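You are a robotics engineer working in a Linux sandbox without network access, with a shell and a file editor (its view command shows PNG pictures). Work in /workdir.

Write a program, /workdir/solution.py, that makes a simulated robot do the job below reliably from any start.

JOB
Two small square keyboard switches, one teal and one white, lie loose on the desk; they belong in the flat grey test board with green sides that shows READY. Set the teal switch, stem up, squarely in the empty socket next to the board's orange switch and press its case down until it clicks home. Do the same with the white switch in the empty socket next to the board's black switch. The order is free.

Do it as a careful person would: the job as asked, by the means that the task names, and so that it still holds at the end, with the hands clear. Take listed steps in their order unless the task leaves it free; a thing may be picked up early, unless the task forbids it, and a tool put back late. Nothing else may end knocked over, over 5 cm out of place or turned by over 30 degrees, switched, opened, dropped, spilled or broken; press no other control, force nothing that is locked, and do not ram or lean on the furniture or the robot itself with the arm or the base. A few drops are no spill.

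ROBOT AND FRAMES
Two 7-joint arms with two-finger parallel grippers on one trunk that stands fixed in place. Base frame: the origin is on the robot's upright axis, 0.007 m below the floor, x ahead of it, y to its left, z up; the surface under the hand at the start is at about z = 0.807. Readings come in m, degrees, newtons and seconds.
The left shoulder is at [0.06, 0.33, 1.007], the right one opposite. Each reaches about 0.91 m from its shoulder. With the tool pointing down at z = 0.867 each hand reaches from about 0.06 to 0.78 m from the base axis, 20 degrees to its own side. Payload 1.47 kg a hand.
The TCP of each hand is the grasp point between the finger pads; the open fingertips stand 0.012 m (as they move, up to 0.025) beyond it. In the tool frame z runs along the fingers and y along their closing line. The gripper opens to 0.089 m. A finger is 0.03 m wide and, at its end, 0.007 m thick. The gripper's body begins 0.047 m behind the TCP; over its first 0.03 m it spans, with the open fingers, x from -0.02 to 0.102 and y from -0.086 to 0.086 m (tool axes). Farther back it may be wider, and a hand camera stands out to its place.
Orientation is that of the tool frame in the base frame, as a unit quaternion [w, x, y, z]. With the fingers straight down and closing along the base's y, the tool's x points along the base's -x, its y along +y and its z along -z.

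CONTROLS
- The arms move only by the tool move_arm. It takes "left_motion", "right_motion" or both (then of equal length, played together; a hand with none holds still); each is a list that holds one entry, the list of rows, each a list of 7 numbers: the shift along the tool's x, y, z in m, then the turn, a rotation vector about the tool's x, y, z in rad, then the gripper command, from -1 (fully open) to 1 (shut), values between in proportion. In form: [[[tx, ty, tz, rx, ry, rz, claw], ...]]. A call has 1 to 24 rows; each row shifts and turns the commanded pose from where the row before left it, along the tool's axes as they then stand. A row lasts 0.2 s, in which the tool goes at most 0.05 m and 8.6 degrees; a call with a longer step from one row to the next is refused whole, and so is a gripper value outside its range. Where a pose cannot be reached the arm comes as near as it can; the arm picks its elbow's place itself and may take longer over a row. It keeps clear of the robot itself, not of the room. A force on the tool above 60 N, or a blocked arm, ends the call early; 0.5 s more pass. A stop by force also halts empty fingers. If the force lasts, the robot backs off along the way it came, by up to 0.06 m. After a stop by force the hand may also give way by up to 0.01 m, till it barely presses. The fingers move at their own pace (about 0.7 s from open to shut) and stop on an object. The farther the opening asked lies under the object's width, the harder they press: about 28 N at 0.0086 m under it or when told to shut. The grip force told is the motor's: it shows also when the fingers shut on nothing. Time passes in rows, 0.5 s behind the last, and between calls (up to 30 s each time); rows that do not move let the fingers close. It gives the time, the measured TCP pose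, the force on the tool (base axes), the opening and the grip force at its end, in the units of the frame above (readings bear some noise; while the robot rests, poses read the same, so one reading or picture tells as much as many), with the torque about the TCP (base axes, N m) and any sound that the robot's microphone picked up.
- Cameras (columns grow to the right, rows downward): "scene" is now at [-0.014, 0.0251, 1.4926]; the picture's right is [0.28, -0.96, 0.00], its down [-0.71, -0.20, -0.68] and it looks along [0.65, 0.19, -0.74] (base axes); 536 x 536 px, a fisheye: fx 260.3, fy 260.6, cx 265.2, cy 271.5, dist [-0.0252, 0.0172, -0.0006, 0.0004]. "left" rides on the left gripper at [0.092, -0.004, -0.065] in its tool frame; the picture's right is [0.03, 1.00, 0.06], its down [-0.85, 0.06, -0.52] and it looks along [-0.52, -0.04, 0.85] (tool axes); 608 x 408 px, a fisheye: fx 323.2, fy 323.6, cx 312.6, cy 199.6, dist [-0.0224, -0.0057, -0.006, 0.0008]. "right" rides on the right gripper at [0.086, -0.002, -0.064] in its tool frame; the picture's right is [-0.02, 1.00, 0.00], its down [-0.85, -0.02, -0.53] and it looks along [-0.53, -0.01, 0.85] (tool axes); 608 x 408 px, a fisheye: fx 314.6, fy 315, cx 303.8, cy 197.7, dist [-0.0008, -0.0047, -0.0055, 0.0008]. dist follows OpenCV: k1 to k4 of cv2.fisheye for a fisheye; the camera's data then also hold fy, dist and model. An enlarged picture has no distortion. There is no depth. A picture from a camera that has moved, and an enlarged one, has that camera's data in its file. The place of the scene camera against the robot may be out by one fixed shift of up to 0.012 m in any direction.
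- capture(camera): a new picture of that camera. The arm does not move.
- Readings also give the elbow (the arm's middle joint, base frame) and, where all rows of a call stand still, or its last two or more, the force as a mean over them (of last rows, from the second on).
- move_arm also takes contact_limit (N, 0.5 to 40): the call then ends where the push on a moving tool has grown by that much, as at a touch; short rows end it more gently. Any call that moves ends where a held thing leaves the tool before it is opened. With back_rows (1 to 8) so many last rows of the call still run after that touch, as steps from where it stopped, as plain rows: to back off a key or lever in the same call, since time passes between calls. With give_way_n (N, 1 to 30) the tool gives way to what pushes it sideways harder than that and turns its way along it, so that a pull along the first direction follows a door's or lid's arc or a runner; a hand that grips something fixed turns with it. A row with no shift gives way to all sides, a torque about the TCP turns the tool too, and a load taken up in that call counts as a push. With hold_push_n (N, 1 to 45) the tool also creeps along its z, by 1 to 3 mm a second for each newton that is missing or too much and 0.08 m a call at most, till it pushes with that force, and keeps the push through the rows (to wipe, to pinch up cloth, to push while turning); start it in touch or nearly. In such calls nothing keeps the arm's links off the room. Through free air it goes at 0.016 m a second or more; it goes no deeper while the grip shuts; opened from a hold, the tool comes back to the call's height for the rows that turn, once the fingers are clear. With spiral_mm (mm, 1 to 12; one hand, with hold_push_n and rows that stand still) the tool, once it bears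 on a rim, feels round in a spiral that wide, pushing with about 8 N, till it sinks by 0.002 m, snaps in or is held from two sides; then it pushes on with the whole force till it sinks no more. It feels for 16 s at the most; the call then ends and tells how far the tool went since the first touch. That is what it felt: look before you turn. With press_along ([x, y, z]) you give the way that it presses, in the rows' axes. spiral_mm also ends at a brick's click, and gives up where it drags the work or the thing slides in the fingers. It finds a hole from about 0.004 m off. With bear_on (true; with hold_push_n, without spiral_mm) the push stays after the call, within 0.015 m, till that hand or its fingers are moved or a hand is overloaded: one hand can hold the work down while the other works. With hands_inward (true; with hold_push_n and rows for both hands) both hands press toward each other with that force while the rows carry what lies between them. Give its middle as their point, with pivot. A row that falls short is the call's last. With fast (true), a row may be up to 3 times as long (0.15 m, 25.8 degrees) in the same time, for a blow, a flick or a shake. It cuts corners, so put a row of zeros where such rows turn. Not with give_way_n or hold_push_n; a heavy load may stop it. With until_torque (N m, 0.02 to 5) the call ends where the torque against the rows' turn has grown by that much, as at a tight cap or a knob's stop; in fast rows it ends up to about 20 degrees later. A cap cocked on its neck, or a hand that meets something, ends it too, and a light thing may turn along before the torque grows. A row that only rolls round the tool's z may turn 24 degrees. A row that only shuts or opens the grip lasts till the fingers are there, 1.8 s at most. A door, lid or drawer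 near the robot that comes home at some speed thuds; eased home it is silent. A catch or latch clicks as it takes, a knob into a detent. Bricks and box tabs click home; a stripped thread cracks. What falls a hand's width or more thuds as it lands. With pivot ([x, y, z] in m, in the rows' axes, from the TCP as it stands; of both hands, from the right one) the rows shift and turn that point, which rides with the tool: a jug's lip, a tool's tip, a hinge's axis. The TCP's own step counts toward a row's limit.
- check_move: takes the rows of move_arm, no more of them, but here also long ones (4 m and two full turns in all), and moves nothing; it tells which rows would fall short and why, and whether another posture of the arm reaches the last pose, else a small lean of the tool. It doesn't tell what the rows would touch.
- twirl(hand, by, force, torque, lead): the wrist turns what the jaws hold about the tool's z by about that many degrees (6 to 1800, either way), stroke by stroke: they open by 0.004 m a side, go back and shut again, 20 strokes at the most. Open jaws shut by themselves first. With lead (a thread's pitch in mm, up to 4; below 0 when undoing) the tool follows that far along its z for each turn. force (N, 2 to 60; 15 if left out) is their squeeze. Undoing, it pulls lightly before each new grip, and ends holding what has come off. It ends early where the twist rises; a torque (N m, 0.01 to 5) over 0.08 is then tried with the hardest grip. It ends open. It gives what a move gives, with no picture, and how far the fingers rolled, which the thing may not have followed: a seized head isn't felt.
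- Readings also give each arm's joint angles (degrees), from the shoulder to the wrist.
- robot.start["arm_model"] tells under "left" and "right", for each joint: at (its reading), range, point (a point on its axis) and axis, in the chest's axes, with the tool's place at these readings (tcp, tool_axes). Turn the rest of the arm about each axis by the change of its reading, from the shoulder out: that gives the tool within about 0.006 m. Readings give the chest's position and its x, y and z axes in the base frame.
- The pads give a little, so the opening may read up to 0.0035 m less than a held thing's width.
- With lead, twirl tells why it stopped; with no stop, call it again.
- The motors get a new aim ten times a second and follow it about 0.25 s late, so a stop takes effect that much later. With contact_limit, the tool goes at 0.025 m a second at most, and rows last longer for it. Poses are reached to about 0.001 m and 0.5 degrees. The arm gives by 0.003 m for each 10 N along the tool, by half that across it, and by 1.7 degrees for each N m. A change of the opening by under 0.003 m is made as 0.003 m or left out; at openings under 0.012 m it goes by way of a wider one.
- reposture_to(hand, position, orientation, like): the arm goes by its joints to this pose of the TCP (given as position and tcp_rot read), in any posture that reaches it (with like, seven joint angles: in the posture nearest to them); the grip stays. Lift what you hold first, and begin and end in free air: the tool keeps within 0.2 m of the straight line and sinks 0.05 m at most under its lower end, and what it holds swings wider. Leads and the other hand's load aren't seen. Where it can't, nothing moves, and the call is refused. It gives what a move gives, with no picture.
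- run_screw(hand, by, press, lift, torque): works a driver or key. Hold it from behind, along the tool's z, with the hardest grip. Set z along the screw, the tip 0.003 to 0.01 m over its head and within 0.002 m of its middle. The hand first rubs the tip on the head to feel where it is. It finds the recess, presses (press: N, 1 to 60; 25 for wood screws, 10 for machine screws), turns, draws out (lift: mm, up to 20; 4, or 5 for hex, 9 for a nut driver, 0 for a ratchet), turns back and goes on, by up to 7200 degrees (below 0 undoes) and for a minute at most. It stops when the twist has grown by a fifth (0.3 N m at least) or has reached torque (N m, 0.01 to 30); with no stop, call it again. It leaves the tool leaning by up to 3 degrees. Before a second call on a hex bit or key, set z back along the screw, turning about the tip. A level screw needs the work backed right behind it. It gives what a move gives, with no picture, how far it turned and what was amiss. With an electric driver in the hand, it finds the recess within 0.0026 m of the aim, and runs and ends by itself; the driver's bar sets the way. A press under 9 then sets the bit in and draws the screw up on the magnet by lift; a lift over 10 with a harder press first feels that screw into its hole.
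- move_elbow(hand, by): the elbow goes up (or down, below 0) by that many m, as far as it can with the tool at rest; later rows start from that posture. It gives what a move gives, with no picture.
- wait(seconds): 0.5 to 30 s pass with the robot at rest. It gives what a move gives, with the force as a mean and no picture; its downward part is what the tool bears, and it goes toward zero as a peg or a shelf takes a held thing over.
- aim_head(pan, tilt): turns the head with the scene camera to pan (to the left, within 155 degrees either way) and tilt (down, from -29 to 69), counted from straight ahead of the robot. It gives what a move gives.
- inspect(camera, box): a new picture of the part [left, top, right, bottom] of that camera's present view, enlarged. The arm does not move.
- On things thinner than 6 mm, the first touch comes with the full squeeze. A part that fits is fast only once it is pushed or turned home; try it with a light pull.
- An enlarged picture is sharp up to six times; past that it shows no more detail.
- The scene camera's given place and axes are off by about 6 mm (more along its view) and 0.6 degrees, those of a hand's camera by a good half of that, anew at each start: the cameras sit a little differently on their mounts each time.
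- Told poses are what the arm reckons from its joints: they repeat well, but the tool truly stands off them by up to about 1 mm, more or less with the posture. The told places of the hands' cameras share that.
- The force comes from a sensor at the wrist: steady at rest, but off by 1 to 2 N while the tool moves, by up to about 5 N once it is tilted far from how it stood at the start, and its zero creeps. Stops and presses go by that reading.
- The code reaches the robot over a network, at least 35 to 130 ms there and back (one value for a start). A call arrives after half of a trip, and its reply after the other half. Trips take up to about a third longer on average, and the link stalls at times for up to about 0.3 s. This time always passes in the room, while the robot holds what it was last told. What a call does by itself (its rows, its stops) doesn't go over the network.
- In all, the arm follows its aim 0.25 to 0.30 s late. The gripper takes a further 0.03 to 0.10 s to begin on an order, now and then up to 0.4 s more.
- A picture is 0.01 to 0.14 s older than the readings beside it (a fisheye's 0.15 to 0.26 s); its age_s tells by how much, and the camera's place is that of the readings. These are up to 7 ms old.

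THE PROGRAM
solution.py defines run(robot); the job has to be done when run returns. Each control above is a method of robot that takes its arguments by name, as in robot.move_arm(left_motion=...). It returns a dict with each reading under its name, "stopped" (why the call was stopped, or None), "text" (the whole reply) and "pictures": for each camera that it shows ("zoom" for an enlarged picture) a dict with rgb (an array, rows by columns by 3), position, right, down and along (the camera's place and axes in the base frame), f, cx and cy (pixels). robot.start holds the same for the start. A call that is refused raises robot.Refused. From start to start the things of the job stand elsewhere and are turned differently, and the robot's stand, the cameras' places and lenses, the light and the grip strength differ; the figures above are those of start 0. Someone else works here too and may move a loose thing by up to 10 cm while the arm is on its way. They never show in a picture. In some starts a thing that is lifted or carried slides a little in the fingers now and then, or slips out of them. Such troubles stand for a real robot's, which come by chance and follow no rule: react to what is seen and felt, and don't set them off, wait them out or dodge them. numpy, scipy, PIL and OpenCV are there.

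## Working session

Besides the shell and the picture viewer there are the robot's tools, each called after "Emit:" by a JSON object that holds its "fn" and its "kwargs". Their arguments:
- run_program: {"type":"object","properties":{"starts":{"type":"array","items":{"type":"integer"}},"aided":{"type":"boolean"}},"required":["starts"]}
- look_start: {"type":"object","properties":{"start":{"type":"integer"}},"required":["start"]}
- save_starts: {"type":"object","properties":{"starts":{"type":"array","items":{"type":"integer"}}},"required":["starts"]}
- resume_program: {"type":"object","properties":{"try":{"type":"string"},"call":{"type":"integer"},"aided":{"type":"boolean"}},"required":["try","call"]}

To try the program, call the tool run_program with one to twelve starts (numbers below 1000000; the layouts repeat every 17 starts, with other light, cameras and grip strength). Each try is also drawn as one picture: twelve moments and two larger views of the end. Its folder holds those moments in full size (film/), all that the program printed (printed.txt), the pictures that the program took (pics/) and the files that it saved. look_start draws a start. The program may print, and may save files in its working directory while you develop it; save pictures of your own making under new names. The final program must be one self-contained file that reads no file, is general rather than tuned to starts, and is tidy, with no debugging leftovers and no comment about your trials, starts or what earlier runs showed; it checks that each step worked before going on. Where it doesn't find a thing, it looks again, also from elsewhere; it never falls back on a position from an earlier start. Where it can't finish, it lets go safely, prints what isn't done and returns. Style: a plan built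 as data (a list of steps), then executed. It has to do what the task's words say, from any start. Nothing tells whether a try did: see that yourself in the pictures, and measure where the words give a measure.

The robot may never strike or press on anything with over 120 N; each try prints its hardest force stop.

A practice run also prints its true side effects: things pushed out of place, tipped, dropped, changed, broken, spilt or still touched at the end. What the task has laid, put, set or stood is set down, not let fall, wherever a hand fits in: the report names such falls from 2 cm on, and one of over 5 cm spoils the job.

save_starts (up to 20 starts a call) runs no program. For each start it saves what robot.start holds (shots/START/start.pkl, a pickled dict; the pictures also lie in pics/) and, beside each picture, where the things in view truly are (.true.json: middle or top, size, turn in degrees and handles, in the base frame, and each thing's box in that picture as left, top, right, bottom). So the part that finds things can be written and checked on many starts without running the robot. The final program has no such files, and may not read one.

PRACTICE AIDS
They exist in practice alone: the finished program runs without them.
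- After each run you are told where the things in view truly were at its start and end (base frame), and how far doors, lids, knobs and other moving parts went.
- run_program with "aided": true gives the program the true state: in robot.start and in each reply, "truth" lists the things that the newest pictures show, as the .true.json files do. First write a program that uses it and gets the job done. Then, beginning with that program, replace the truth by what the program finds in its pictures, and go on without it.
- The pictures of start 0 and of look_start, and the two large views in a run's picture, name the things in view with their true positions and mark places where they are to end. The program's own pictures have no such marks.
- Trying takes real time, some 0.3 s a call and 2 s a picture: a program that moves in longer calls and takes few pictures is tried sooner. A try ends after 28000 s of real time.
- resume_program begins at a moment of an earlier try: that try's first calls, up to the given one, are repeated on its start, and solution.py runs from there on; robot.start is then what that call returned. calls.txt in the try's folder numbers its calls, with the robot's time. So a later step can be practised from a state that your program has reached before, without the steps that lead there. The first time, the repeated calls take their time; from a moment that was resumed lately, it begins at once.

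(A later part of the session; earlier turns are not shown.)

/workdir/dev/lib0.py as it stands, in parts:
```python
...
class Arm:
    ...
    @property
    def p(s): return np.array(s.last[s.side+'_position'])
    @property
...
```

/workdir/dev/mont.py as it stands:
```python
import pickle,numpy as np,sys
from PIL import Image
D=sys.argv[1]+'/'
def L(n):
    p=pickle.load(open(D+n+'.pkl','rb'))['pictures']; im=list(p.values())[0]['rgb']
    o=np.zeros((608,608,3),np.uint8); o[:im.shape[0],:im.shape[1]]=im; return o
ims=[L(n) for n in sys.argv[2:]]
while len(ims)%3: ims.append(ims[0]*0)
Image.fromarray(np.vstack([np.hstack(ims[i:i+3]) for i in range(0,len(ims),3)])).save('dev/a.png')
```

View /workdir/dev/a.png

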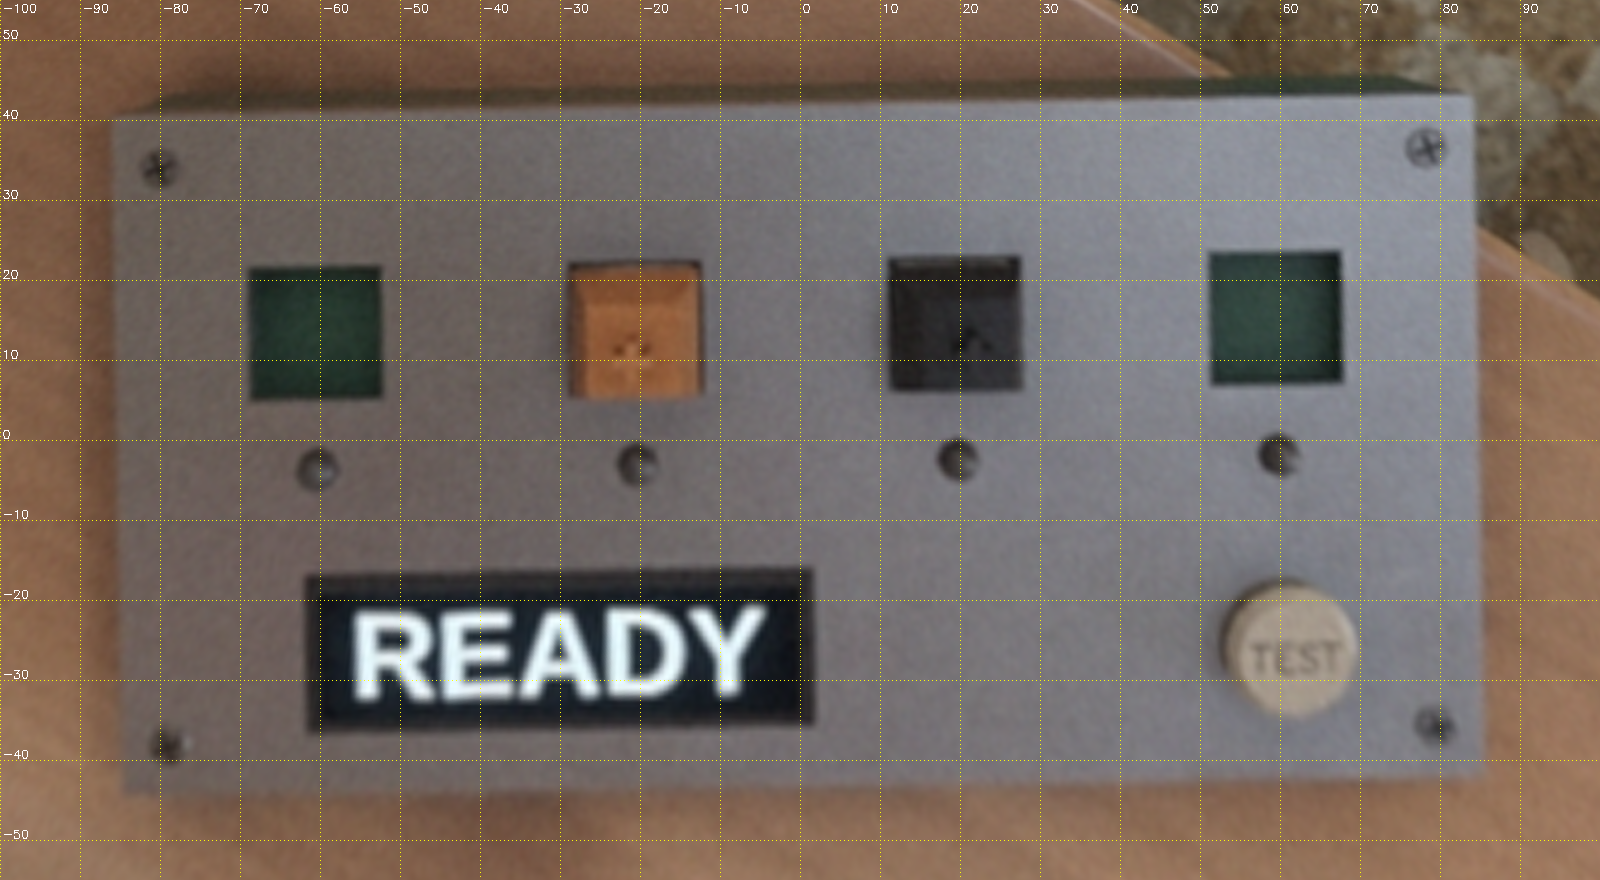

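Emit:
{"fn": "run_program", "kwargs": {"starts": [3,5,9,12], "aided": true}}

```text
start 3: the program ran to its end; ended at 42 s after 45 calls; force stops 0; side effects: none; picture: runs/009_start3/film.png
truly, at the start (base frame, m): hot-swap board middle [0.486, -0.031, 0.806], turned 105.0 degrees; hot-swap switch middle [0.476, -0.054, 0.821], turned 105.0 degrees; hot-swap switch middle [0.466, -0.015, 0.821], turned 105.0 degrees; hot-swap board test button middle [0.494, 0.034, 0.818], slid to -0.0 (shut 0.0, open 0.002); hot-swap switch middle [0.44, 0.146, 0.805], turned -80.0 degrees; desk down button middle [0.29, -0.095, 0.733], slid to -0.0 (shut 0.0, open 0.002); desk sitting height button middle [0.294, -0.124, 0.733], slid to -0.0 (shut 0.0, open 0.002); desk up button middle [0.287, -0.066, 0.733], slid to -0.0 (shut 0.0, open 0.002); desk standing height button middle [0.297, -0.153, 0.733], slid to -0.0 (shut 0.0, open 0.002); hot-swap switch middle [0.55, 0.163, 0.805], turned -88.0 degrees; mouse middle [0.564, 0.395, 0.819], turned -95.0 degrees; computer glass door middle [0.588, -0.378, 0.922], turned to 0.0 degrees (shut 0.0, open 100.0); desk keyboard second control key middle [0.537, 0.54, 0.826], slid to -0.0 (shut 0.0, open 0.004); desk keyboard menu key middle [0.534, 0.563, 0.826], slid to -0.0 (shut 0.0, open 0.004); desk keyboard second shift key middle [0.554, 0.557, 0.826], slid to -0.0 (shut 0.0, open 0.004); monitor power button middle [0.798, 0.341, 1.008], slid to -0.0 (shut 0.0, open 0.002)
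truly, at the end (base frame, m): hot-swap board middle [0.486, -0.031, 0.806], turned 105.0 degrees; computer glass door middle [0.588, -0.378, 0.922], turned to 0.0 degrees (shut 0.0, open 100.0); mouse middle [0.564, 0.395, 0.819], turned -95.0 degrees; desk keyboard second control key middle [0.537, 0.54, 0.826], slid to -0.0 (shut 0.0, open 0.004); desk standing height button middle [0.297, -0.153, 0.733], slid to -0.0 (shut 0.0, open 0.002); desk keyboard menu key middle [0.534, 0.563, 0.826], slid to -0.0 (shut 0.0, open 0.004); mouse scroll wheel middle [0.593, 0.386, 0.826], turned to 0.0 degrees (shut 0.0, open 360.0); wrist rest middle [0.417, 0.654, 0.808], turned -81.0 degrees; desk sitting height button middle [0.294, -0.124, 0.733], slid to -0.0 (shut 0.0, open 0.002); desk keyboard function key middle [0.53, 0.587, 0.826], slid to -0.0 (shut 0.0, open 0.004); desk keyboard second shift key middle [0.554, 0.557, 0.826], slid to -0.0 (shut 0.0, open 0.004); desk keyboard second alt key middle [0.526, 0.61, 0.826], slid to -0.0 (shut 0.0, open 0.004); hot-swap switch middle [0.44, 0.146, 0.805], turned -80.0 degrees; desk down button middle [0.29, -0.095, 0.733], slid to -0.0 (shut 0.0, open 0.002); desk keyboard slash key middle [0.548, 0.592, 0.826], slid to -0.0 (shut 0.0, open 0.004); desk keyboard enter key middle [0.573, 0.555, 0.825], slid to -0.0 (shut 0.0, open 0.004)
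truly, parts that move: hot-swap board test button slides from 0 (shut) to 2 (open) mm: -0 at the start, -0 to -0 on the way, -0 at the end; desk down button slides from 0 (shut) to 2 (open) mm: -0 at the start, -0 to -0 on the way, -0 at the end; desk sitting height button slides from 0 (shut) to 2 (open) mm: -0 at the start, -0 to -0 on the way, -0 at the end; desk up button slides from 0 (shut) to 2 (open) mm: -0 at the start, -0 to -0 on the way, -0 at the end; desk standing height button slides from 0 (shut) to 2 (open) mm: -0 at the start, -0 to -0 on the way, -0 at the end; computer glass door turns from 0 (shut) to 100 (open) degrees: 0 at the start, 0 to 0 on the way, 0 at the end; desk keyboard second control key slides from 0 (shut) to 4 (open) mm: -0 at the start, -0 to -0 on the way, -0 at the end; desk keyboard menu key slides from 0 (shut) to 4 (open) mm: -0 at the start, -0 to -0 on the way, -0 at the end

start 5: the program ran to its end; ended at 37 s after 45 calls; force stops 0; side effects: none; picture: runs/009_start5/film.png
truly, at the start (base frame, m): hot-swap board middle [0.424, -0.042, 0.809], turned 34.0 degrees; hot-swap board test button middle [0.488, -0.03, 0.821], slid to -0.0 (shut 0.0, open 0.002); hot-swap switch middle [0.433, -0.019, 0.823], turned 34.0 degrees; hot-swap switch middle [0.399, -0.041, 0.823], turned 34.0 degrees; hot-swap switch middle [0.427, 0.133, 0.807], turned -79.0 degrees; hot-swap switch middle [0.536, 0.16, 0.807], turned -87.0 degrees; mouse middle [0.552, 0.382, 0.822], turned -95.0 degrees; mouse scroll wheel middle [0.581, 0.373, 0.829], turned to 0.0 degrees (shut 0.0, open 360.0); computer glass door middle [0.578, -0.391, 0.924], turned to 0.0 degrees (shut 0.0, open 100.0); desk keyboard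 second control key middle [0.524, 0.526, 0.828], slid to -0.0 (shut 0.0, open 0.004); monitor power button middle [0.786, 0.328, 1.01], slid to -0.0 (shut 0.0, open 0.002); desk keyboard menu key middle [0.521, 0.55, 0.828], slid to -0.0 (shut 0.0, open 0.004); desk keyboard second shift key middle [0.541, 0.543, 0.828], slid to -0.0 (shut 0.0, open 0.004); desk keyboard enter key middle [0.561, 0.542, 0.828], slid to -0.0 (shut 0.0, open 0.004); mini radio tuning dial middle [0.811, 0.226, 1.01], turned to 0.0 degrees (shut 0.0, open 270.0); keycap box middle [0.811, 0.018, 0.853], turned -110.0 degrees
truly, at the end (base frame, m): hot-swap board middle [0.424, -0.042, 0.809], turned 34.0 degrees; computer glass door middle [0.578, -0.391, 0.924], turned to 0.0 degrees (shut 0.0, open 100.0); desk keyboard second control key middle [0.524, 0.526, 0.828], slid to -0.0 (shut 0.0, open 0.004); mouse middle [0.552, 0.382, 0.822], turned -95.0 degrees; desk keyboard menu key middle [0.521, 0.55, 0.828], slid to -0.0 (shut 0.0, open 0.004); desk standing height button middle [0.287, -0.167, 0.736], slid to -0.0 (shut 0.0, open 0.002); wrist rest middle [0.404, 0.64, 0.811], turned -81.0 degrees; desk keyboard function key middle [0.517, 0.573, 0.828], slid to -0.0 (shut 0.0, open 0.004); desk keyboard second shift key middle [0.541, 0.543, 0.828], slid to -0.0 (shut 0.0, open 0.004); desk sitting height button middle [0.283, -0.138, 0.736], slid to -0.0 (shut 0.0, open 0.002); desk keyboard second alt key middle [0.513, 0.597, 0.828], slid to -0.0 (shut 0.0, open 0.004); desk keyboard slash key middle [0.536, 0.579, 0.828], slid to -0.0 (shut 0.0, open 0.004); hot-swap switch middle [0.399, -0.041, 0.823], turned 34.0 degrees; desk keyboard enter key middle [0.561, 0.542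, 0.828], slid to -0.0 (shut 0.0, open 0.004); desk down button middle [0.28, -0.109, 0.736], slid to -0.0 (shut 0.0, open 0.002); desk keyboard period key middle [0.533, 0.597, 0.828], slid to -0.0 (shut 0.0, open 0.004)
truly, parts that move: hot-swap board test button slides from 0 (shut) to 2 (open) mm: -0 at the start, -0 to -0 on the way, -0 at the end; mouse scroll wheel turns from 0 (shut) to 360 (open) degrees: 0 at the start, 0 to 0 on the way, 0 at the end; computer glass door turns from 0 (shut) to 100 (open) degrees: 0 at the start, 0 to 0 on the way, 0 at the end; desk keyboard second control key slides from 0 (shut) to 4 (open) mm: -0 at the start, -0 to -0 on the way, -0 at the end; monitor power button slides from 0 (shut) to 2 (open) mm: -0 at the start, -0 to -0 on the way, -0 at the end; desk keyboard menu key slides from 0 (shut) to 4 (open) mm: -0 at the start, -0 to -0 on the way, -0 at the end; desk keyboard second shift key slides from 0 (shut) to 4 (open) mm: -0 at the start, -0 to -0 on the way, -0 at the end; desk keyboard enter key slides from 0 (shut) to 4 (open) mm: -0 at the start, -0 to -0 on the way, -0 at the end

start 9: the program ran to its end; ended at 42 s after 49 calls; force stops 0; side effects: none; picture: runs/009_start9/film.png
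truly, at the start (base frame, m): hot-swap board middle [0.492, 0.014, 0.804], turned -8.0 degrees; hot-swap switch middle [0.474, 0.031, 0.819], turned -8.0 degrees; hot-swap switch middle [0.514, 0.026, 0.819], turned -8.0 degrees; hot-swap board test button middle [0.548, -0.019, 0.816], slid to -0.0 (shut 0.0, open 0.002); hot-swap switch middle [0.478, 0.094, 0.802], turned -87.0 degrees; desk up button middle [0.292, -0.104, 0.731], slid to -0.0 (shut 0.0, open 0.002); desk down button middle [0.291, -0.133, 0.731], slid to -0.0 (shut 0.0, open 0.002); desk sitting height button middle [0.291, -0.162, 0.731], slid to -0.0 (shut 0.0, open 0.002); desk standing height button middle [0.291, -0.191, 0.731], slid to -0.0 (shut 0.0, open 0.002); mouse middle [0.623, 0.32, 0.817], turned -102.0 degrees; hot-swap switch middle [0.577, 0.109, 0.802], turned -85.0 degrees; desk keyboard second control key middle [0.614, 0.467, 0.824], slid to -0.0 (shut 0.0, open 0.004); computer glass door middle [0.552, -0.45, 0.919], turned to 0.0 degrees (shut 0.0, open 100.0); desk keyboard menu key middle [0.614, 0.49, 0.824], slid to -0.0 (shut 0.0, open 0.004); desk keyboard second shift key middle [0.633, 0.481, 0.823], slid to -0.0 (shut 0.0, open 0.004); desk keyboard function key middle [0.613, 0.514, 0.824], slid to -0.0 (shut 0.0, open 0.004)
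truly, at the end (base frame, m): hot-swap board middle [0.492, 0.014, 0.804], turned -8.0 degrees; computer glass door middle [0.552, -0.45, 0.919], turned to 0.0 degrees (shut 0.0, open 100.0); desk standing height button middle [0.291, -0.191, 0.731], slid to -0.0 (shut 0.0, open 0.002); desk sitting height button middle [0.291, -0.162, 0.731], slid to -0.0 (shut 0.0, open 0.002); desk down button middle [0.291, -0.133, 0.731], slid to -0.0 (shut 0.0, open 0.002); wrist rest middle [0.509, 0.594, 0.806], turned -88.0 degrees; desk up button middle [0.292, -0.104, 0.731], slid to -0.0 (shut 0.0, open 0.002); computer power button middle [0.553, -0.592, 1.054], slid to -0.0 (shut 0.0, open 0.002); desk keyboard second control key middle [0.614, 0.467, 0.824], slid to -0.0 (shut 0.0, open 0.004); desk keyboard menu key middle [0.614, 0.49, 0.824], slid to -0.0 (shut 0.0, open 0.004); desk keyboard function key middle [0.613, 0.514, 0.824], slid to -0.0 (shut 0.0, open 0.004); mouse middle [0.623, 0.32, 0.817], turned -102.0 degrees; desk keyboard second alt key middle [0.612, 0.538, 0.824], slid to -0.0 (shut 0.0, open 0.004); desk keyboard second shift key middle [0.633, 0.481, 0.823], slid to -0.0 (shut 0.0, open 0.004); desk keyboard slash key middle [0.632, 0.517, 0.823], slid to -0.0 (shut 0.0, open 0.004); desk mat middle [0.569, 0.599, 0.796], turned -90.0 degrees
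truly, parts that move: hot-swap board test button slides from 0 (shut) to 2 (open) mm: -0 at the start, -0 to -0 on the way, -0 at the end; desk up button slides from 0 (shut) to 2 (open) mm: -0 at the start, -0 to -0 on the way, -0 at the end; desk down button slides from 0 (shut) to 2 (open) mm: -0 at the start, -0 to -0 on the way, -0 at the end; desk sitting height button slides from 0 (shut) to 2 (open) mm: -0 at the start, -0 to -0 on the way, -0 at the end; desk standing height button slides from 0 (shut) to 2 (open) mm: -0 at the start, -0 to -0 on the way, -0 at the end; desk keyboard second control key slides from 0 (shut) to 4 (open) mm: -0 at the start, -0 to -0 on the way, -0 at the end; computer glass door turns from 0 (shut) to 100 (open) degrees: 0 at the start, 0 to 0 on the way, 0 at the end; desk keyboard menu key slides from 0 (shut) to 4 (open) mm: -0 at the start, -0 to -0 on the way, -0 at the end

start 12: the program ran to its end; ended at 40 s after 49 calls; force stops 0; side effects: none; picture: runs/009_start12/film.png
truly, at the start (base frame, m): hot-swap board middle [0.464, -0.083, 0.816], turned 147.0 degrees; hot-swap switch middle [0.473, -0.106, 0.83], turned 147.0 degrees; hot-swap switch middle [0.439, -0.085, 0.83], turned 147.0 degrees; hot-swap board test button middle [0.427, -0.029, 0.828], slid to -0.0 (shut 0.0, open 0.002); hot-swap switch middle [0.439, 0.067, 0.814], turned -94.0 degrees; mouse middle [0.592, 0.281, 0.829], turned -105.0 degrees; hot-swap switch middle [0.517, 0.07, 0.814], turned -96.0 degrees; desk keyboard second control key middle [0.591, 0.428, 0.835], slid to -0.0 (shut 0.0, open 0.004); computer glass door middle [0.482, -0.484, 0.931], turned to 0.0 degrees (shut 0.0, open 100.0);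 desk keyboard menu key middle [0.592, 0.452, 0.835], slid to -0.0 (shut 0.0, open 0.004); desk keyboard second shift key middle [0.61, 0.442, 0.835], slid to -0.0 (shut 0.0, open 0.004); desk keyboard enter key middle [0.629, 0.437, 0.835], slid to -0.0 (shut 0.0, open 0.004); desk keyboard function key middle [0.592, 0.476, 0.835], slid to -0.0 (shut 0.0, open 0.004); desk keyboard backslash key middle [0.648, 0.429, 0.835], slid to -0.0 (shut 0.0, open 0.004); desk keyboard slash key middle [0.611, 0.478, 0.835], slid to -0.0 (shut 0.0, open 0.004); desk keyboard quote key middle [0.63, 0.468, 0.835], slid to -0.0 (shut 0.0, open 0.004)
truly, at the end (base frame, m): hot-swap board middle [0.464, -0.083, 0.816], turned 147.0 degrees; computer glass door middle [0.482, -0.484, 0.931], turned to 0.0 degrees (shut 0.0, open 100.0); desk standing height button middle [0.234, -0.212, 0.743], slid to -0.0 (shut 0.0, open 0.002); desk sitting height button middle [0.236, -0.183, 0.743], slid to -0.0 (shut 0.0, open 0.002); wrist rest middle [0.492, 0.561, 0.818], turned -91.0 degrees; desk down button middle [0.238, -0.154, 0.743], slid to -0.0 (shut 0.0, open 0.002); hot-swap switch middle [0.439, -0.085, 0.83], turned 147.0 degrees; hot-swap switch middle [0.473, -0.106, 0.83], turned 147.0 degrees; desk up button middle [0.239, -0.125, 0.743], slid to -0.0 (shut 0.0, open 0.002); desk keyboard second control key middle [0.591, 0.428, 0.835], slid to -0.0 (shut 0.0, open 0.004); desk keyboard menu key middle [0.592, 0.452, 0.835], slid to -0.0 (shut 0.0, open 0.004); computer power button middle [0.476, -0.626, 1.066], slid to -0.0 (shut 0.0, open 0.002); desk keyboard function key middle [0.592, 0.476, 0.835], slid to -0.0 (shut 0.0, open 0.004); desk keyboard second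 alt key middle [0.593, 0.499, 0.835], slid to -0.0 (shut 0.0, open 0.004); desk keyboard second shift key middle [0.61, 0.442, 0.835], slid to -0.0 (shut 0.0, open 0.004); hot-swap board test button middle [0.427, -0.029, 0.828], slid to -0.0 (shut 0.0, open 0.002)
truly, parts that move: hot-swap board test button slides from 0 (shut) to 2 (open) mm: -0 at the start, -0 to -0 on the way, -0 at the end; desk keyboard second control key slides from 0 (shut) to 4 (open) mm: -0 at the start, -0 to -0 on the way, -0 at the end; computer glass door turns from 0 (shut) to 100 (open) degrees: 0 at the start, 0 to 0 on the way, 0 at the end; desk keyboard menu key slides from 0 (shut) to 4 (open) mm: -0 at the start, -0 to -0 on the way, -0 at the end; desk keyboard second shift key slides from 0 (shut) to 4 (open) mm: -0 at the start, -0 to -0 on the way, -0 at the end; desk keyboard enter key slides from 0 (shut) to 4 (open) mm: -0 at the start, -0 to -0 on the way, -0 at the end; desk keyboard function key slides from 0 (shut) to 4 (open) mm: -0 at the start, -0 to -0 on the way, -0 at the end; desk keyboard backslash key slides from 0 (shut) to 4 (open) mm: -0 at the start, -0 to -0 on the way, -0 at the end
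```

```bash
cd /workdir; ls runs/009_start*/*.pkl | wc -l; ls runs/009_start3/*.pkl; python3 dev/mont.py runs 009_start9/left_survey 009_start9/left_far0 009_start9/left_far1 009_start9/left_fing0 009_start12/right_fing1 009_start3/left_fing0 009_start5/left_near0 009_start12/left_near0 009_start12/left_s1
```

```text
76
runs/009_start3/left_far0.pkl
runs/009_start3/left_far1.pkl
runs/009_start3/left_fing0.pkl
runs/009_start3/left_fing1.pkl
runs/009_start3/left_near0.pkl
runs/009_start3/left_near1.pkl
runs/009_start3/left_s0.pkl
runs/009_start3/left_s1.pkl
runs/009_start3/left_s2.pkl
runs/009_start3/left_survey.pkl
runs/009_start3/right_far0.pkl
runs/009_start3/right_far1.pkl
runs/009_start3/right_fing0.pkl
runs/009_start3/right_near0.pkl
runs/009_start3/right_s0.pkl
runs/009_start3/right_s1.pkl
runs/009_start3/right_s2.pkl
runs/009_start3/right_survey.pkl
```

View /workdir/dev/a.png

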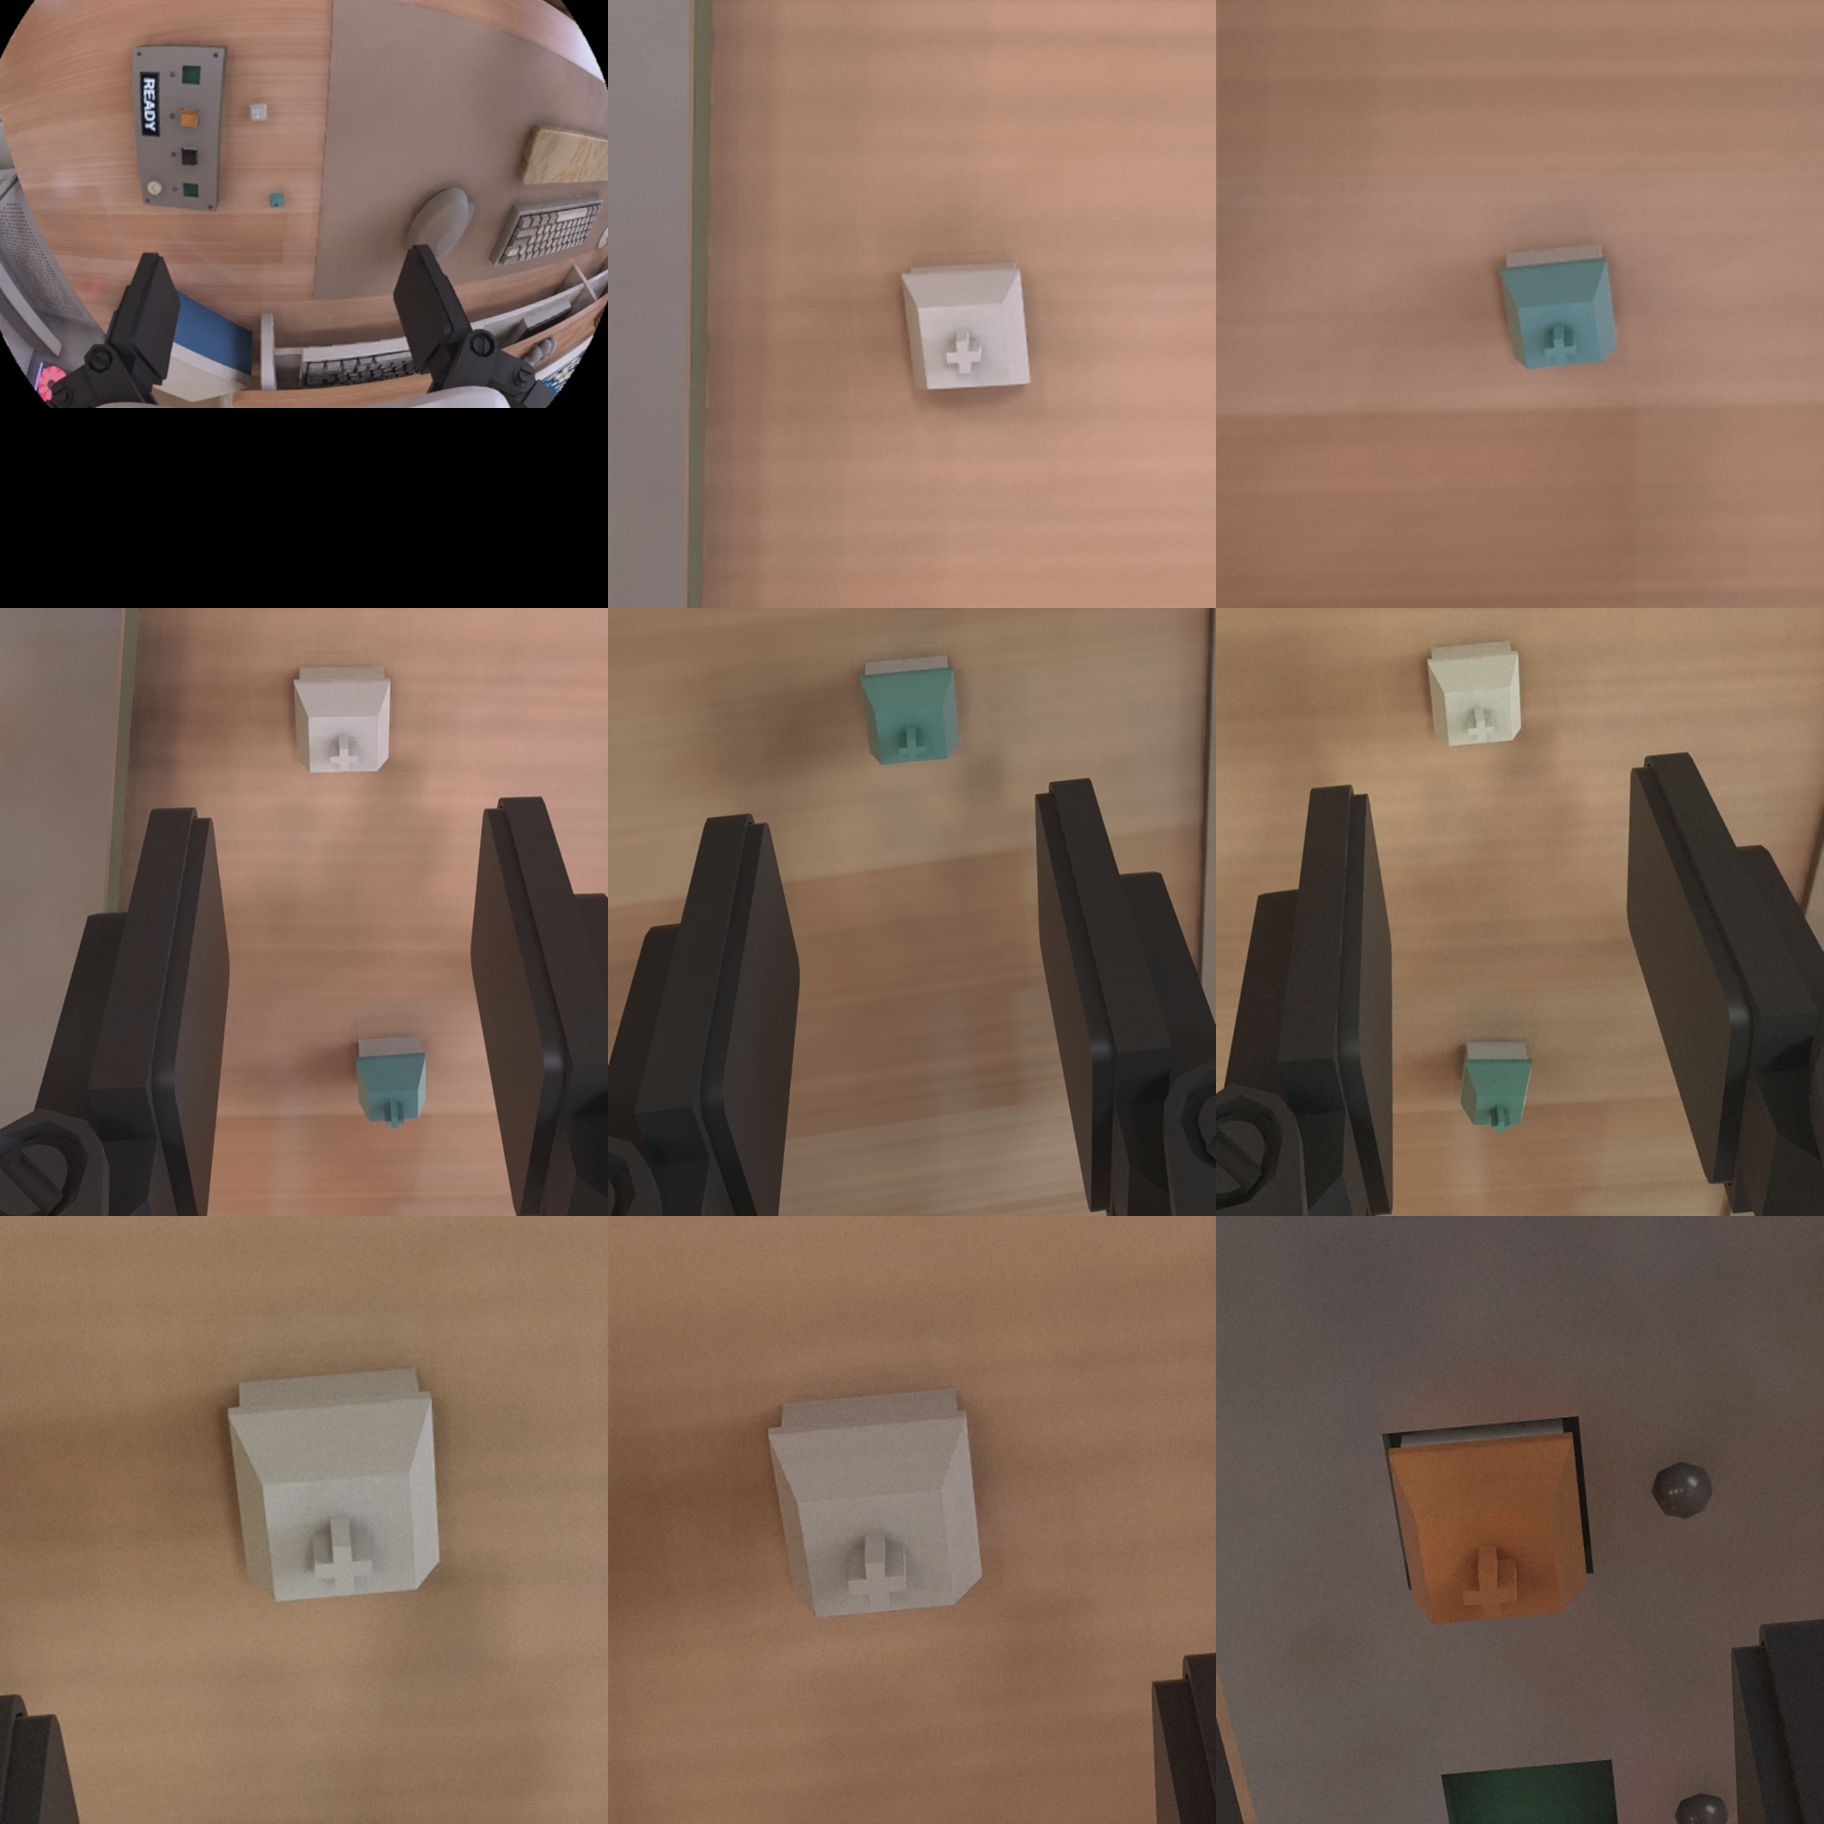

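```bash
cd /workdir; cat > dev/vis.py <<'E'
from collections import namedtuple
from functools import cached_property
import cv2
import numpy as np
from scipy.spatial import ConvexHull
from scipy.spatial.transform import Rotation

MM = 0.001
X, Y, Z = np.eye(3)

def turn(axis, degrees):
    return Rotation.from_rotvec(np.radians(degrees) * axis).as_matrix()

def heading(vector):
    return np.degrees(np.arctan2(vector[1], vector[0]))

class Pose(namedtuple("Pose", "at axes")):
    def outer(self, points):
        return self.at + np.asarray(points) @ self.axes.T
    def inner(self, points):
        return (np.asarray(points) - self.at) @ self.axes

def ring(half_x, half_y, z, x=0.0, y=0.0):
    return MM * np.array([[x + i * half_x, y + j * half_y, z] for i, j in ((-1, -1), (1, -1), (1, 1), (-1, 1))])

def loop(corners):
    return list(zip(corners, np.roll(corners, -1, axis=0)))

class Shape:
    def __init__(self, solids=(), lines=(), screens=(), piece=1.2 * MM):
        lines = list(lines)
        for rings in solids:
            lines += [line for corners in rings for line in loop(corners)]
            lines += [line for low, high in zip(rings, rings[1:]) for line in zip(low, high)]
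        self.lines=np.array(lines)
        pieces = []; self.index=[]
        for k,(a, b) in enumerate(lines):
            n=max(1, round(np.linalg.norm(b - a) / piece))
            cuts = np.linspace(a, b, 1 + n)
            pieces += zip(cuts, cuts[1:])
            self.index+=[(k,(i+.5)/n) for i in range(n)]
        self.pieces = np.array(pieces); self.index=np.array(self.index)
        self.hulls = [ConvexHull(np.vstack(rings)).equations for rings in (*solids, *screens)]

    def mask(self, eye):
        middles = self.pieces.mean(axis=1)
        seen = np.ones(len(middles), bool)
        for planes in self.hulls:
            outside = middles @ planes[:, :3].T + planes[:, 3] + 0.02 * MM
            rate = (eye - middles) @ planes[:, :3].T + 1e-12
            crossing = -outside / rate
            enter = np.where(rate < 0, crossing, 0).max(axis=1)
            leave = np.where(rate > 0, crossing, 1).min(axis=1)
            seen &= enter >= leave
        return seen
    def seen_from(self, eye):
        return self.pieces[self.mask(eye)]

class View:
    def __init__(self, picture, shift=0.0):
        self.rgb = np.asarray(picture["rgb"], np.uint8)
        self.eye = np.array(picture["position"]) + shift
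        self.axes = np.array([picture[name] for name in ("right", "down", "along")]).T
        self.focal = np.array([picture["f"], picture.get("fy", picture["f"])])
        self.centre = np.array([picture["cx"], picture["cy"]])
        self.dist = picture["dist"] if picture.get("model") == "fisheye" else None
        self.size = np.array(self.rgb.shape[1::-1])

    def project(self, points):
        local = (points - self.eye) @ self.axes
        flat, depth = local[..., :2], local[..., 2:]
        if self.dist is None:
            return self.centre + self.focal * flat / np.maximum(depth, 1e-6)
        radius = np.linalg.norm(flat, axis=-1, keepdims=True) + 1e-12
        angle = np.arctan2(radius, depth)
        bent = angle * np.polyval([*self.dist[::-1], 1], angle ** 2)
        return self.centre + self.focal * flat / radius * bent

    def shows(self, pixels, margin=4):
        return ((pixels > margin) & (pixels < self.size - 1 - margin)).all(axis=-1)

    @cached_property
    def tones(self):
        mix = np.float32([[1, 1, 1], [1, -1, 0], [1, 1, -2]])
        tones = cv2.GaussianBlur(np.float32(self.rgb) @ mix.T, (0, 0), 0.8)
        grain = np.median(np.abs(np.diff(tones, axis=1)), axis=(0, 1))
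        return np.float32(tones / np.maximum(1.5 * grain, [1.0, 0.4, 0.7]))

    @cached_property
    def edge_ways(self):
        down, right = np.gradient(cv2.pyrDown(self.tones), axis=(0, 1))
        xx, yy, xy = (right ** 2).sum(2), (down ** 2).sum(2), (right * down).sum(2)
        ways = np.dstack([xx - yy, 2 * xy]) / (xx + yy + 16)[..., None]
        return cv2.GaussianBlur(ways, (0, 0), 0.8) - cv2.GaussianBlur(ways, (0, 0), 5)

    def trace(self, shape, pose):
        m = shape.mask(pose.inner(self.eye))
        pieces = shape.pieces[m]
        ends = self.project(pose.outer(pieces))
        along = ends[:, 1] - ends[:, 0]
        length = np.linalg.norm(along, axis=1)
        keep = self.shows(ends).all(axis=1) & (length > 1.5)
        normals = along[keep, ::-1] * [1, -1] / length[keep, None]
        self.idx=shape.index[m][keep]
        return pieces[keep].mean(axis=1), ends[keep], normals, length[keep]

def sample(image, pixels):
    return cv2.remap(image, np.float32(pixels), None, cv2.INTER_LINEAR, borderMode=cv2.BORDER_REPLICATE)

def slide(view, shape, pose, reach):
    """Shifts the pose across the view to where the shape's edges match best."""
    middles, ends, normals, length = view.trace(shape, pose)
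    if len(middles) < 8:
        return 0.0, pose
    middle = pose.outer(middles.mean(axis=0))
    depth = (middle - view.eye) @ view.axes[:, 2]
    span = int(reach * view.focal[0] / depth / 2) + 1
    spots = np.rint(np.linspace(ends[:, 0], ends[:, 1], 9)[1::2] / 2).astype(int)
    low, high = spots.min(axis=(0, 1)), spots.max(axis=(0, 1)) + 1
    stencil = np.zeros((*(high - low)[::-1], 2), np.float32)
    ways = np.stack([normals[:, 0] ** 2 - normals[:, 1] ** 2, 2 * normals.prod(axis=1)], axis=1)
    np.add.at(stencil, (spots[..., 1] - low[1], spots[..., 0] - low[0]), ways * length[:, None] / length.sum() / 4)
    field = np.pad(view.edge_ways, ((span, span), (span, span), (0, 0)))
    field = field[low[1]:high[1] + 2 * span, low[0]:high[0] + 2 * span]
    _, score, _, best = cv2.minMaxLoc(cv2.matchTemplate(field, stencil, cv2.TM_CCORR))
    shift = view.axes[:, :2] @ (2 * (np.array(best) - span) / view.focal * depth)
    ray = middle + shift - view.eye
    return score, Pose(pose.at + shift, pose.axes)

def measure(view, ends, normals, reach):
    steps = np.arange(-reach - 2.0, reach + 2.1, 0.5)
    spots = np.linspace(ends[:, 0], ends[:, 1], 11)[1::2, :, None] + steps[:, None] * normals[:, None]
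    profile = np.mean([sample(view.tones, row) for row in spots], axis=0)
    slope = np.linalg.norm(profile[:, 4:] - profile[:, :-4], axis=2) / 2
    before, here, after = slope[:, :-4], slope[:, 2:-2], slope[:, 4:]
    steps = steps[4:-4]
    peak = (here >= slope[:, 1:-3]) & (here >= slope[:, 3:-1]) & (2 * here > 1.04 * (before + after))
    strength = peak * here ** 2 / (here ** 2 + 9)
    best = (np.arange(len(ends)), (strength * np.exp(-(steps / reach) ** 2)).argmax(axis=1))
    fine = (after - before)[best] / np.maximum(2 * (2 * here - before - after)[best], 1e-6)
    return steps[best[1]] + np.clip(fine, -0.5, 0.5), strength[best]

def settle(view, shape, guess, slack):
    """slack: how far (m, degrees) the pose may be expected to be off, about base axes"""
    slack = np.r_[slack[:3], np.radians(slack[3:])]
    change = np.zeros(6)
    def posed(change):
        return Pose(guess.at + change[:3], Rotation.from_rotvec(change[3:]).as_matrix() @ guess.axes)
    for reach in (8, 6, 4, 3, 2, 2):
        middles, ends, normals, length = view.trace(shape, posed(change))
        if len(middles) < 8:
            return 0.0, guess
        offsets, strength = measure(view, ends, normals, reach)
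        def across(change):
            return (view.project(posed(change).outer(middles)) * normals).sum(axis=1)
        now = across(change)
        rates = np.array([(across(change + nudge) - now) / 1e-5 for nudge in 1e-5 * np.eye(6)]).T
        step = np.zeros(6)
        for _ in range(5):
            miss = offsets - rates @ step
            weight = strength * length / 8 / (1 + (miss / (reach / 4)) ** 2) / (reach / 4) ** 2
            step = np.linalg.solve(rates.T * weight @ rates + np.diag(slack ** -2),
                                   rates.T * weight @ offsets - change / slack ** 2)
        change = change + step
    view.obs=(view.idx,normals,now+offsets,weight,miss,strength,ends)
    return np.average((strength > 0.25) & (np.abs(miss) < 0.8), weights=length), posed(change)

def fit(view, shape, guesses, reach, slack, keep=3):
    slid = sorted((slide(view, shape, guess, reach) for guess in guesses), key=lambda found: -found[0])
    return max((settle(view, shape, pose, slack) for _, pose in slid[:keep]), key=lambda found: found[0])

def switch_shape(foot=7,fh=5,fl=7.8,ft=6,top=5.5,th=12.5,sl=2.2,sw=.7,sh=16.5,screens=()):
    return Shape([[ring(foot,foot,0),ring(foot,foot,fh)],[ring(fl,fl,fh),ring(fl,fl,ft),ring(top,top,th)],
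      [ring(sl,sw,th),ring(sl,sw,sh)],[ring(sw,sl,th),ring(sw,sl,sh)]],screens=screens)

def draw(view,items,text=''):
    im=view.rgb.copy()
    for shape,pose in items:
        _,ends,_,_=view.trace(shape,pose)
        for a,b in ends:
            c,d=a*.7+b*.3,a*.3+b*.7
            cv2.line(im,tuple(np.int32(c*16)),tuple(np.int32(d*16)),(255,0,255),1,cv2.LINE_AA,4)
    cv2.putText(im,text,(5,20),0,.6,(255,255,0),2)
    o=np.zeros((608,608,3),np.uint8); o[:im.shape[0],:im.shape[1]]=im; return o
def sheet(ims,name='dev/a.png',n=3,scale=1):
    ims=list(ims)
    while len(ims)%n: ims.append(ims[0]*0)
    im=np.vstack([np.hstack(ims[i:i+n]) for i in range(0,len(ims),n)])
    cv2.imwrite(name,cv2.resize(im,None,fx=scale,fy=scale,interpolation=cv2.INTER_AREA)[...,::-1])
E
cat > dev/cal1.py <<'E'
import sys; sys.path.insert(0,'dev')
from vis import *
import pickle,glob,time
from scipy.optimize import least_squares
np.set_printoptions(suppress=True,precision=3,linewidth=170)
dims=np.array([7,5,7.8,6,5.5,12.5,2.2,.7,16.5])
files=sorted(glob.glob('runs/009*/*_near*.pkl')+glob.glob('runs/009*/*_far*.pkl'))
data=[]
for f in files:
    r=pickle.load(open(f,'rb')); data.append([f,View(r['pictures']['zoom']),r['P']-[0,0,.008],None])
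for n,P in [('teal',[.499,.18,.807]),('white',[.405,.168,.807])]:
    for k in ['z','zfar','ztop']:
        data.append([k+n,View(pickle.load(open(f'runs/005_start0/{k}{n}.pkl','rb'))['pictures']['zoom']),np.array(P),None])
for it in range(3):
    S=switch_shape(*dims); obs=[]; ims=[]
    for d in data:
        f,v,P,pose=d; t=time.time()
        if pose is None: q,pose=fit(v,S,[Pose(P,turn(Z,y)) for y in range(0,90,5)],0.015,np.array([.01,.01,.01,1,1,10]))
        q,pose=settle(v,S,Pose(pose.at,turn(Z,heading(pose.axes[:,0]))),np.array([.01,.01,.01,1,1,10])); d[3]=pose
        if it==2: print(f,round(q,2),(pose.at-P)*1000,Rotation.from_matrix(pose.axes).as_euler('zyx',degrees=True),round(time.time()-t,2))
        obs.append(v.obs); ims.append(draw(v,[(S,pose)],f'{q:.2f}'))
    def res(x):
        L=switch_shape(*x[:9]).lines; out=[[(x[8]-16.5)*100]]
        for i,(d,o) in enumerate(zip(data,obs)):
            c=x[9+6*i:15+6*i]; p=Pose(d[3].at+c[:3]*MM,Rotation.from_rotvec(c[3:],degrees=True).as_matrix()@d[3].axes)
            k=o[0][:,0].astype(int); t=o[0][:,1:]
            out.append(((d[1].project(p.outer(L[k,0]*(1-t)+L[k,1]*t))*o[1]).sum(1)-o[2])*np.sqrt(o[3]))
            out.append(np.degrees(p.axes[:2,2])/0.3)
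        return np.concatenate(out)
    s=least_squares(res,np.r_[dims,np.zeros(6*len(data))],max_nfev=4,method='trf'); dims=s.x[:9]; print(dims,s.fun.std())
sheet(ims[:4]+ims[-5:])
E
time python3 dev/cal1.py
```

```text
[ 7.025  4.974  7.826  5.982  5.518 12.501  2.172  0.699 16.5  ] 0.4258565226973684
[ 7.029  4.971  7.83   5.981  5.52  12.504  2.154  0.698 16.5  ] 0.4196674591224344
runs/009_start12/left_far0.pkl 0.77 [-6.257 -3.46   8.643] [86.64  -0.023 -0.023] 0.01
runs/009_start12/left_far1.pkl 0.75 [-4.994 -2.243  7.016] [84.435  0.08   0.316] 0.01
runs/009_start12/left_near0.pkl 0.85 [-5.507 -2.847  7.574] [86.688  0.129  0.048] 0.01
runs/009_start12/left_near1.pkl 0.86 [-4.888 -2.639  7.675] [84.323  0.156  0.014] 0.01
runs/009_start12/right_far0.pkl 0.76 [ 2.305 -1.289 -0.603] [-3.845  0.168  0.26 ] 0.01
runs/009_start12/right_far1.pkl 0.8 [ 2.923 -1.272 -0.793] [83.803  0.291  0.266] 0.01
runs/009_start12/right_near0.pkl 0.94 [ 2.018 -2.029 -1.445] [86.175  0.056  0.232] 0.01
runs/009_start12/right_near1.pkl 0.94 [ 2.662 -1.879 -1.259] [83.808  0.065  0.258] 0.01
runs/009_start3/left_far0.pkl 0.66 [-1.219 -1.209 -1.669] [ 9.571 -0.179 -0.217] 0.01
runs/009_start3/left_far1.pkl 0.76 [-1.007 -1.077 -2.035] [ 1.798 -0.018 -0.216] 0.01
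runs/009_start3/left_near0.pkl 0.91 [-1.37  -0.617 -1.279] [ 9.607 -0.057 -0.335] 0.01
runs/009_start3/left_near1.pkl 0.95 [-1.374 -0.099 -1.337] [ 1.672 -0.028 -0.387] 0.01
runs/009_start3/right_far0.pkl 0.64 [-2.911  0.934  0.574] [ 9.764 -0.218  0.138] 0.01
runs/009_start3/right_far1.pkl 0.77 [-2.553  1.227  0.445] [91.796 -0.011 -0.008] 0.01
runs/009_start3/right_near0.pkl 0.93 [-3.624  0.264  1.051] [ 9.768 -0.032 -0.004] 0.01
runs/009_start5/left_far0.pkl 0.8 [-1.658  1.701 -1.741] [10.853  0.285 -0.169] 0.01
runs/009_start5/left_far1.pkl 0.79 [-1.65   1.97  -3.487] [ 2.916  0.494 -0.012] 0.01
runs/009_start5/left_near0.pkl 0.9 [-0.484  2.416 -2.1  ] [10.857  0.349 -0.21 ] 0.01
runs/009_start5/left_near1.pkl 0.94 [-0.747  2.301 -2.171] [ 2.803  0.397 -0.183] 0.01
runs/009_start5/right_far0.pkl 0.79 [-1.778  0.874 -0.731] [11.142 -0.134 -0.255] 0.01
runs/009_start5/right_far1.pkl 0.8 [-2.119  1.628 -1.082] [ 3.082  0.093 -0.207] 0.01
runs/009_start5/right_near0.pkl 0.95 [-1.493  1.047 -0.749] [11.139 -0.025 -0.24 ] 0.01
runs/009_start9/left_far0.pkl 0.85 [0.968 4.226 1.285] [ 2.977 -0.15   0.08 ] 0.01
runs/009_start9/left_far1.pkl 0.82 [1.698 4.771 0.755] [ 5.592 -0.077  0.006] 0.01
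runs/009_start9/left_near0.pkl 0.94 [0.448 3.95  0.057] [ 2.963  0.031 -0.009] 0.01
runs/009_start9/left_near1.pkl 0.95 [0.865 4.48  0.222] [ 5.623 -0.017  0.03 ] 0.01
runs/009_start9/right_far0.pkl 0.84 [-4.43   4.598  6.256] [ 2.887 -0.197 -0.126] 0.01
runs/009_start9/right_far1.pkl 0.82 [-3.532  5.026  5.766] [ 5.468 -0.119 -0.184] 0.01
runs/009_start9/right_near0.pkl 0.93 [-4.927  4.825  5.611] [ 2.881 -0.101 -0.158] 0.01
runs/009_start9/right_near1.pkl 0.97 [-3.975  5.249  5.527] [ 5.503 -0.061 -0.159] 0.01
zteal 0.9 [ 1.875  0.514 -4.561] [ 5.783  0.009 -0.191] 0.01
zfarteal 0.95 [ 2.034 -0.071 -4.508] [ 5.858  0.097 -0.213] 0.01
ztopteal 0.84 [ 1.975  0.637 -4.179] [ 5.762 -0.258 -0.196] 0.01
zwhite 0.88 [ 2.707  0.265 -3.914] [10.351 -0.126 -0.13 ] 0.01
zfarwhite 0.83 [ 1.757  0.451 -3.112] [10.359 -0.059 -0.121] 0.01
ztopwhite 0.89 [ 2.087  0.196 -3.983] [10.335 -0.09  -0.24 ] 0.01
[ 7.029  4.971  7.831  5.981  5.521 12.505  2.147  0.698 16.5  ] 0.4192794814994225
real	0m11.663s
user	0m13.573s
sys	0m0.420s
```

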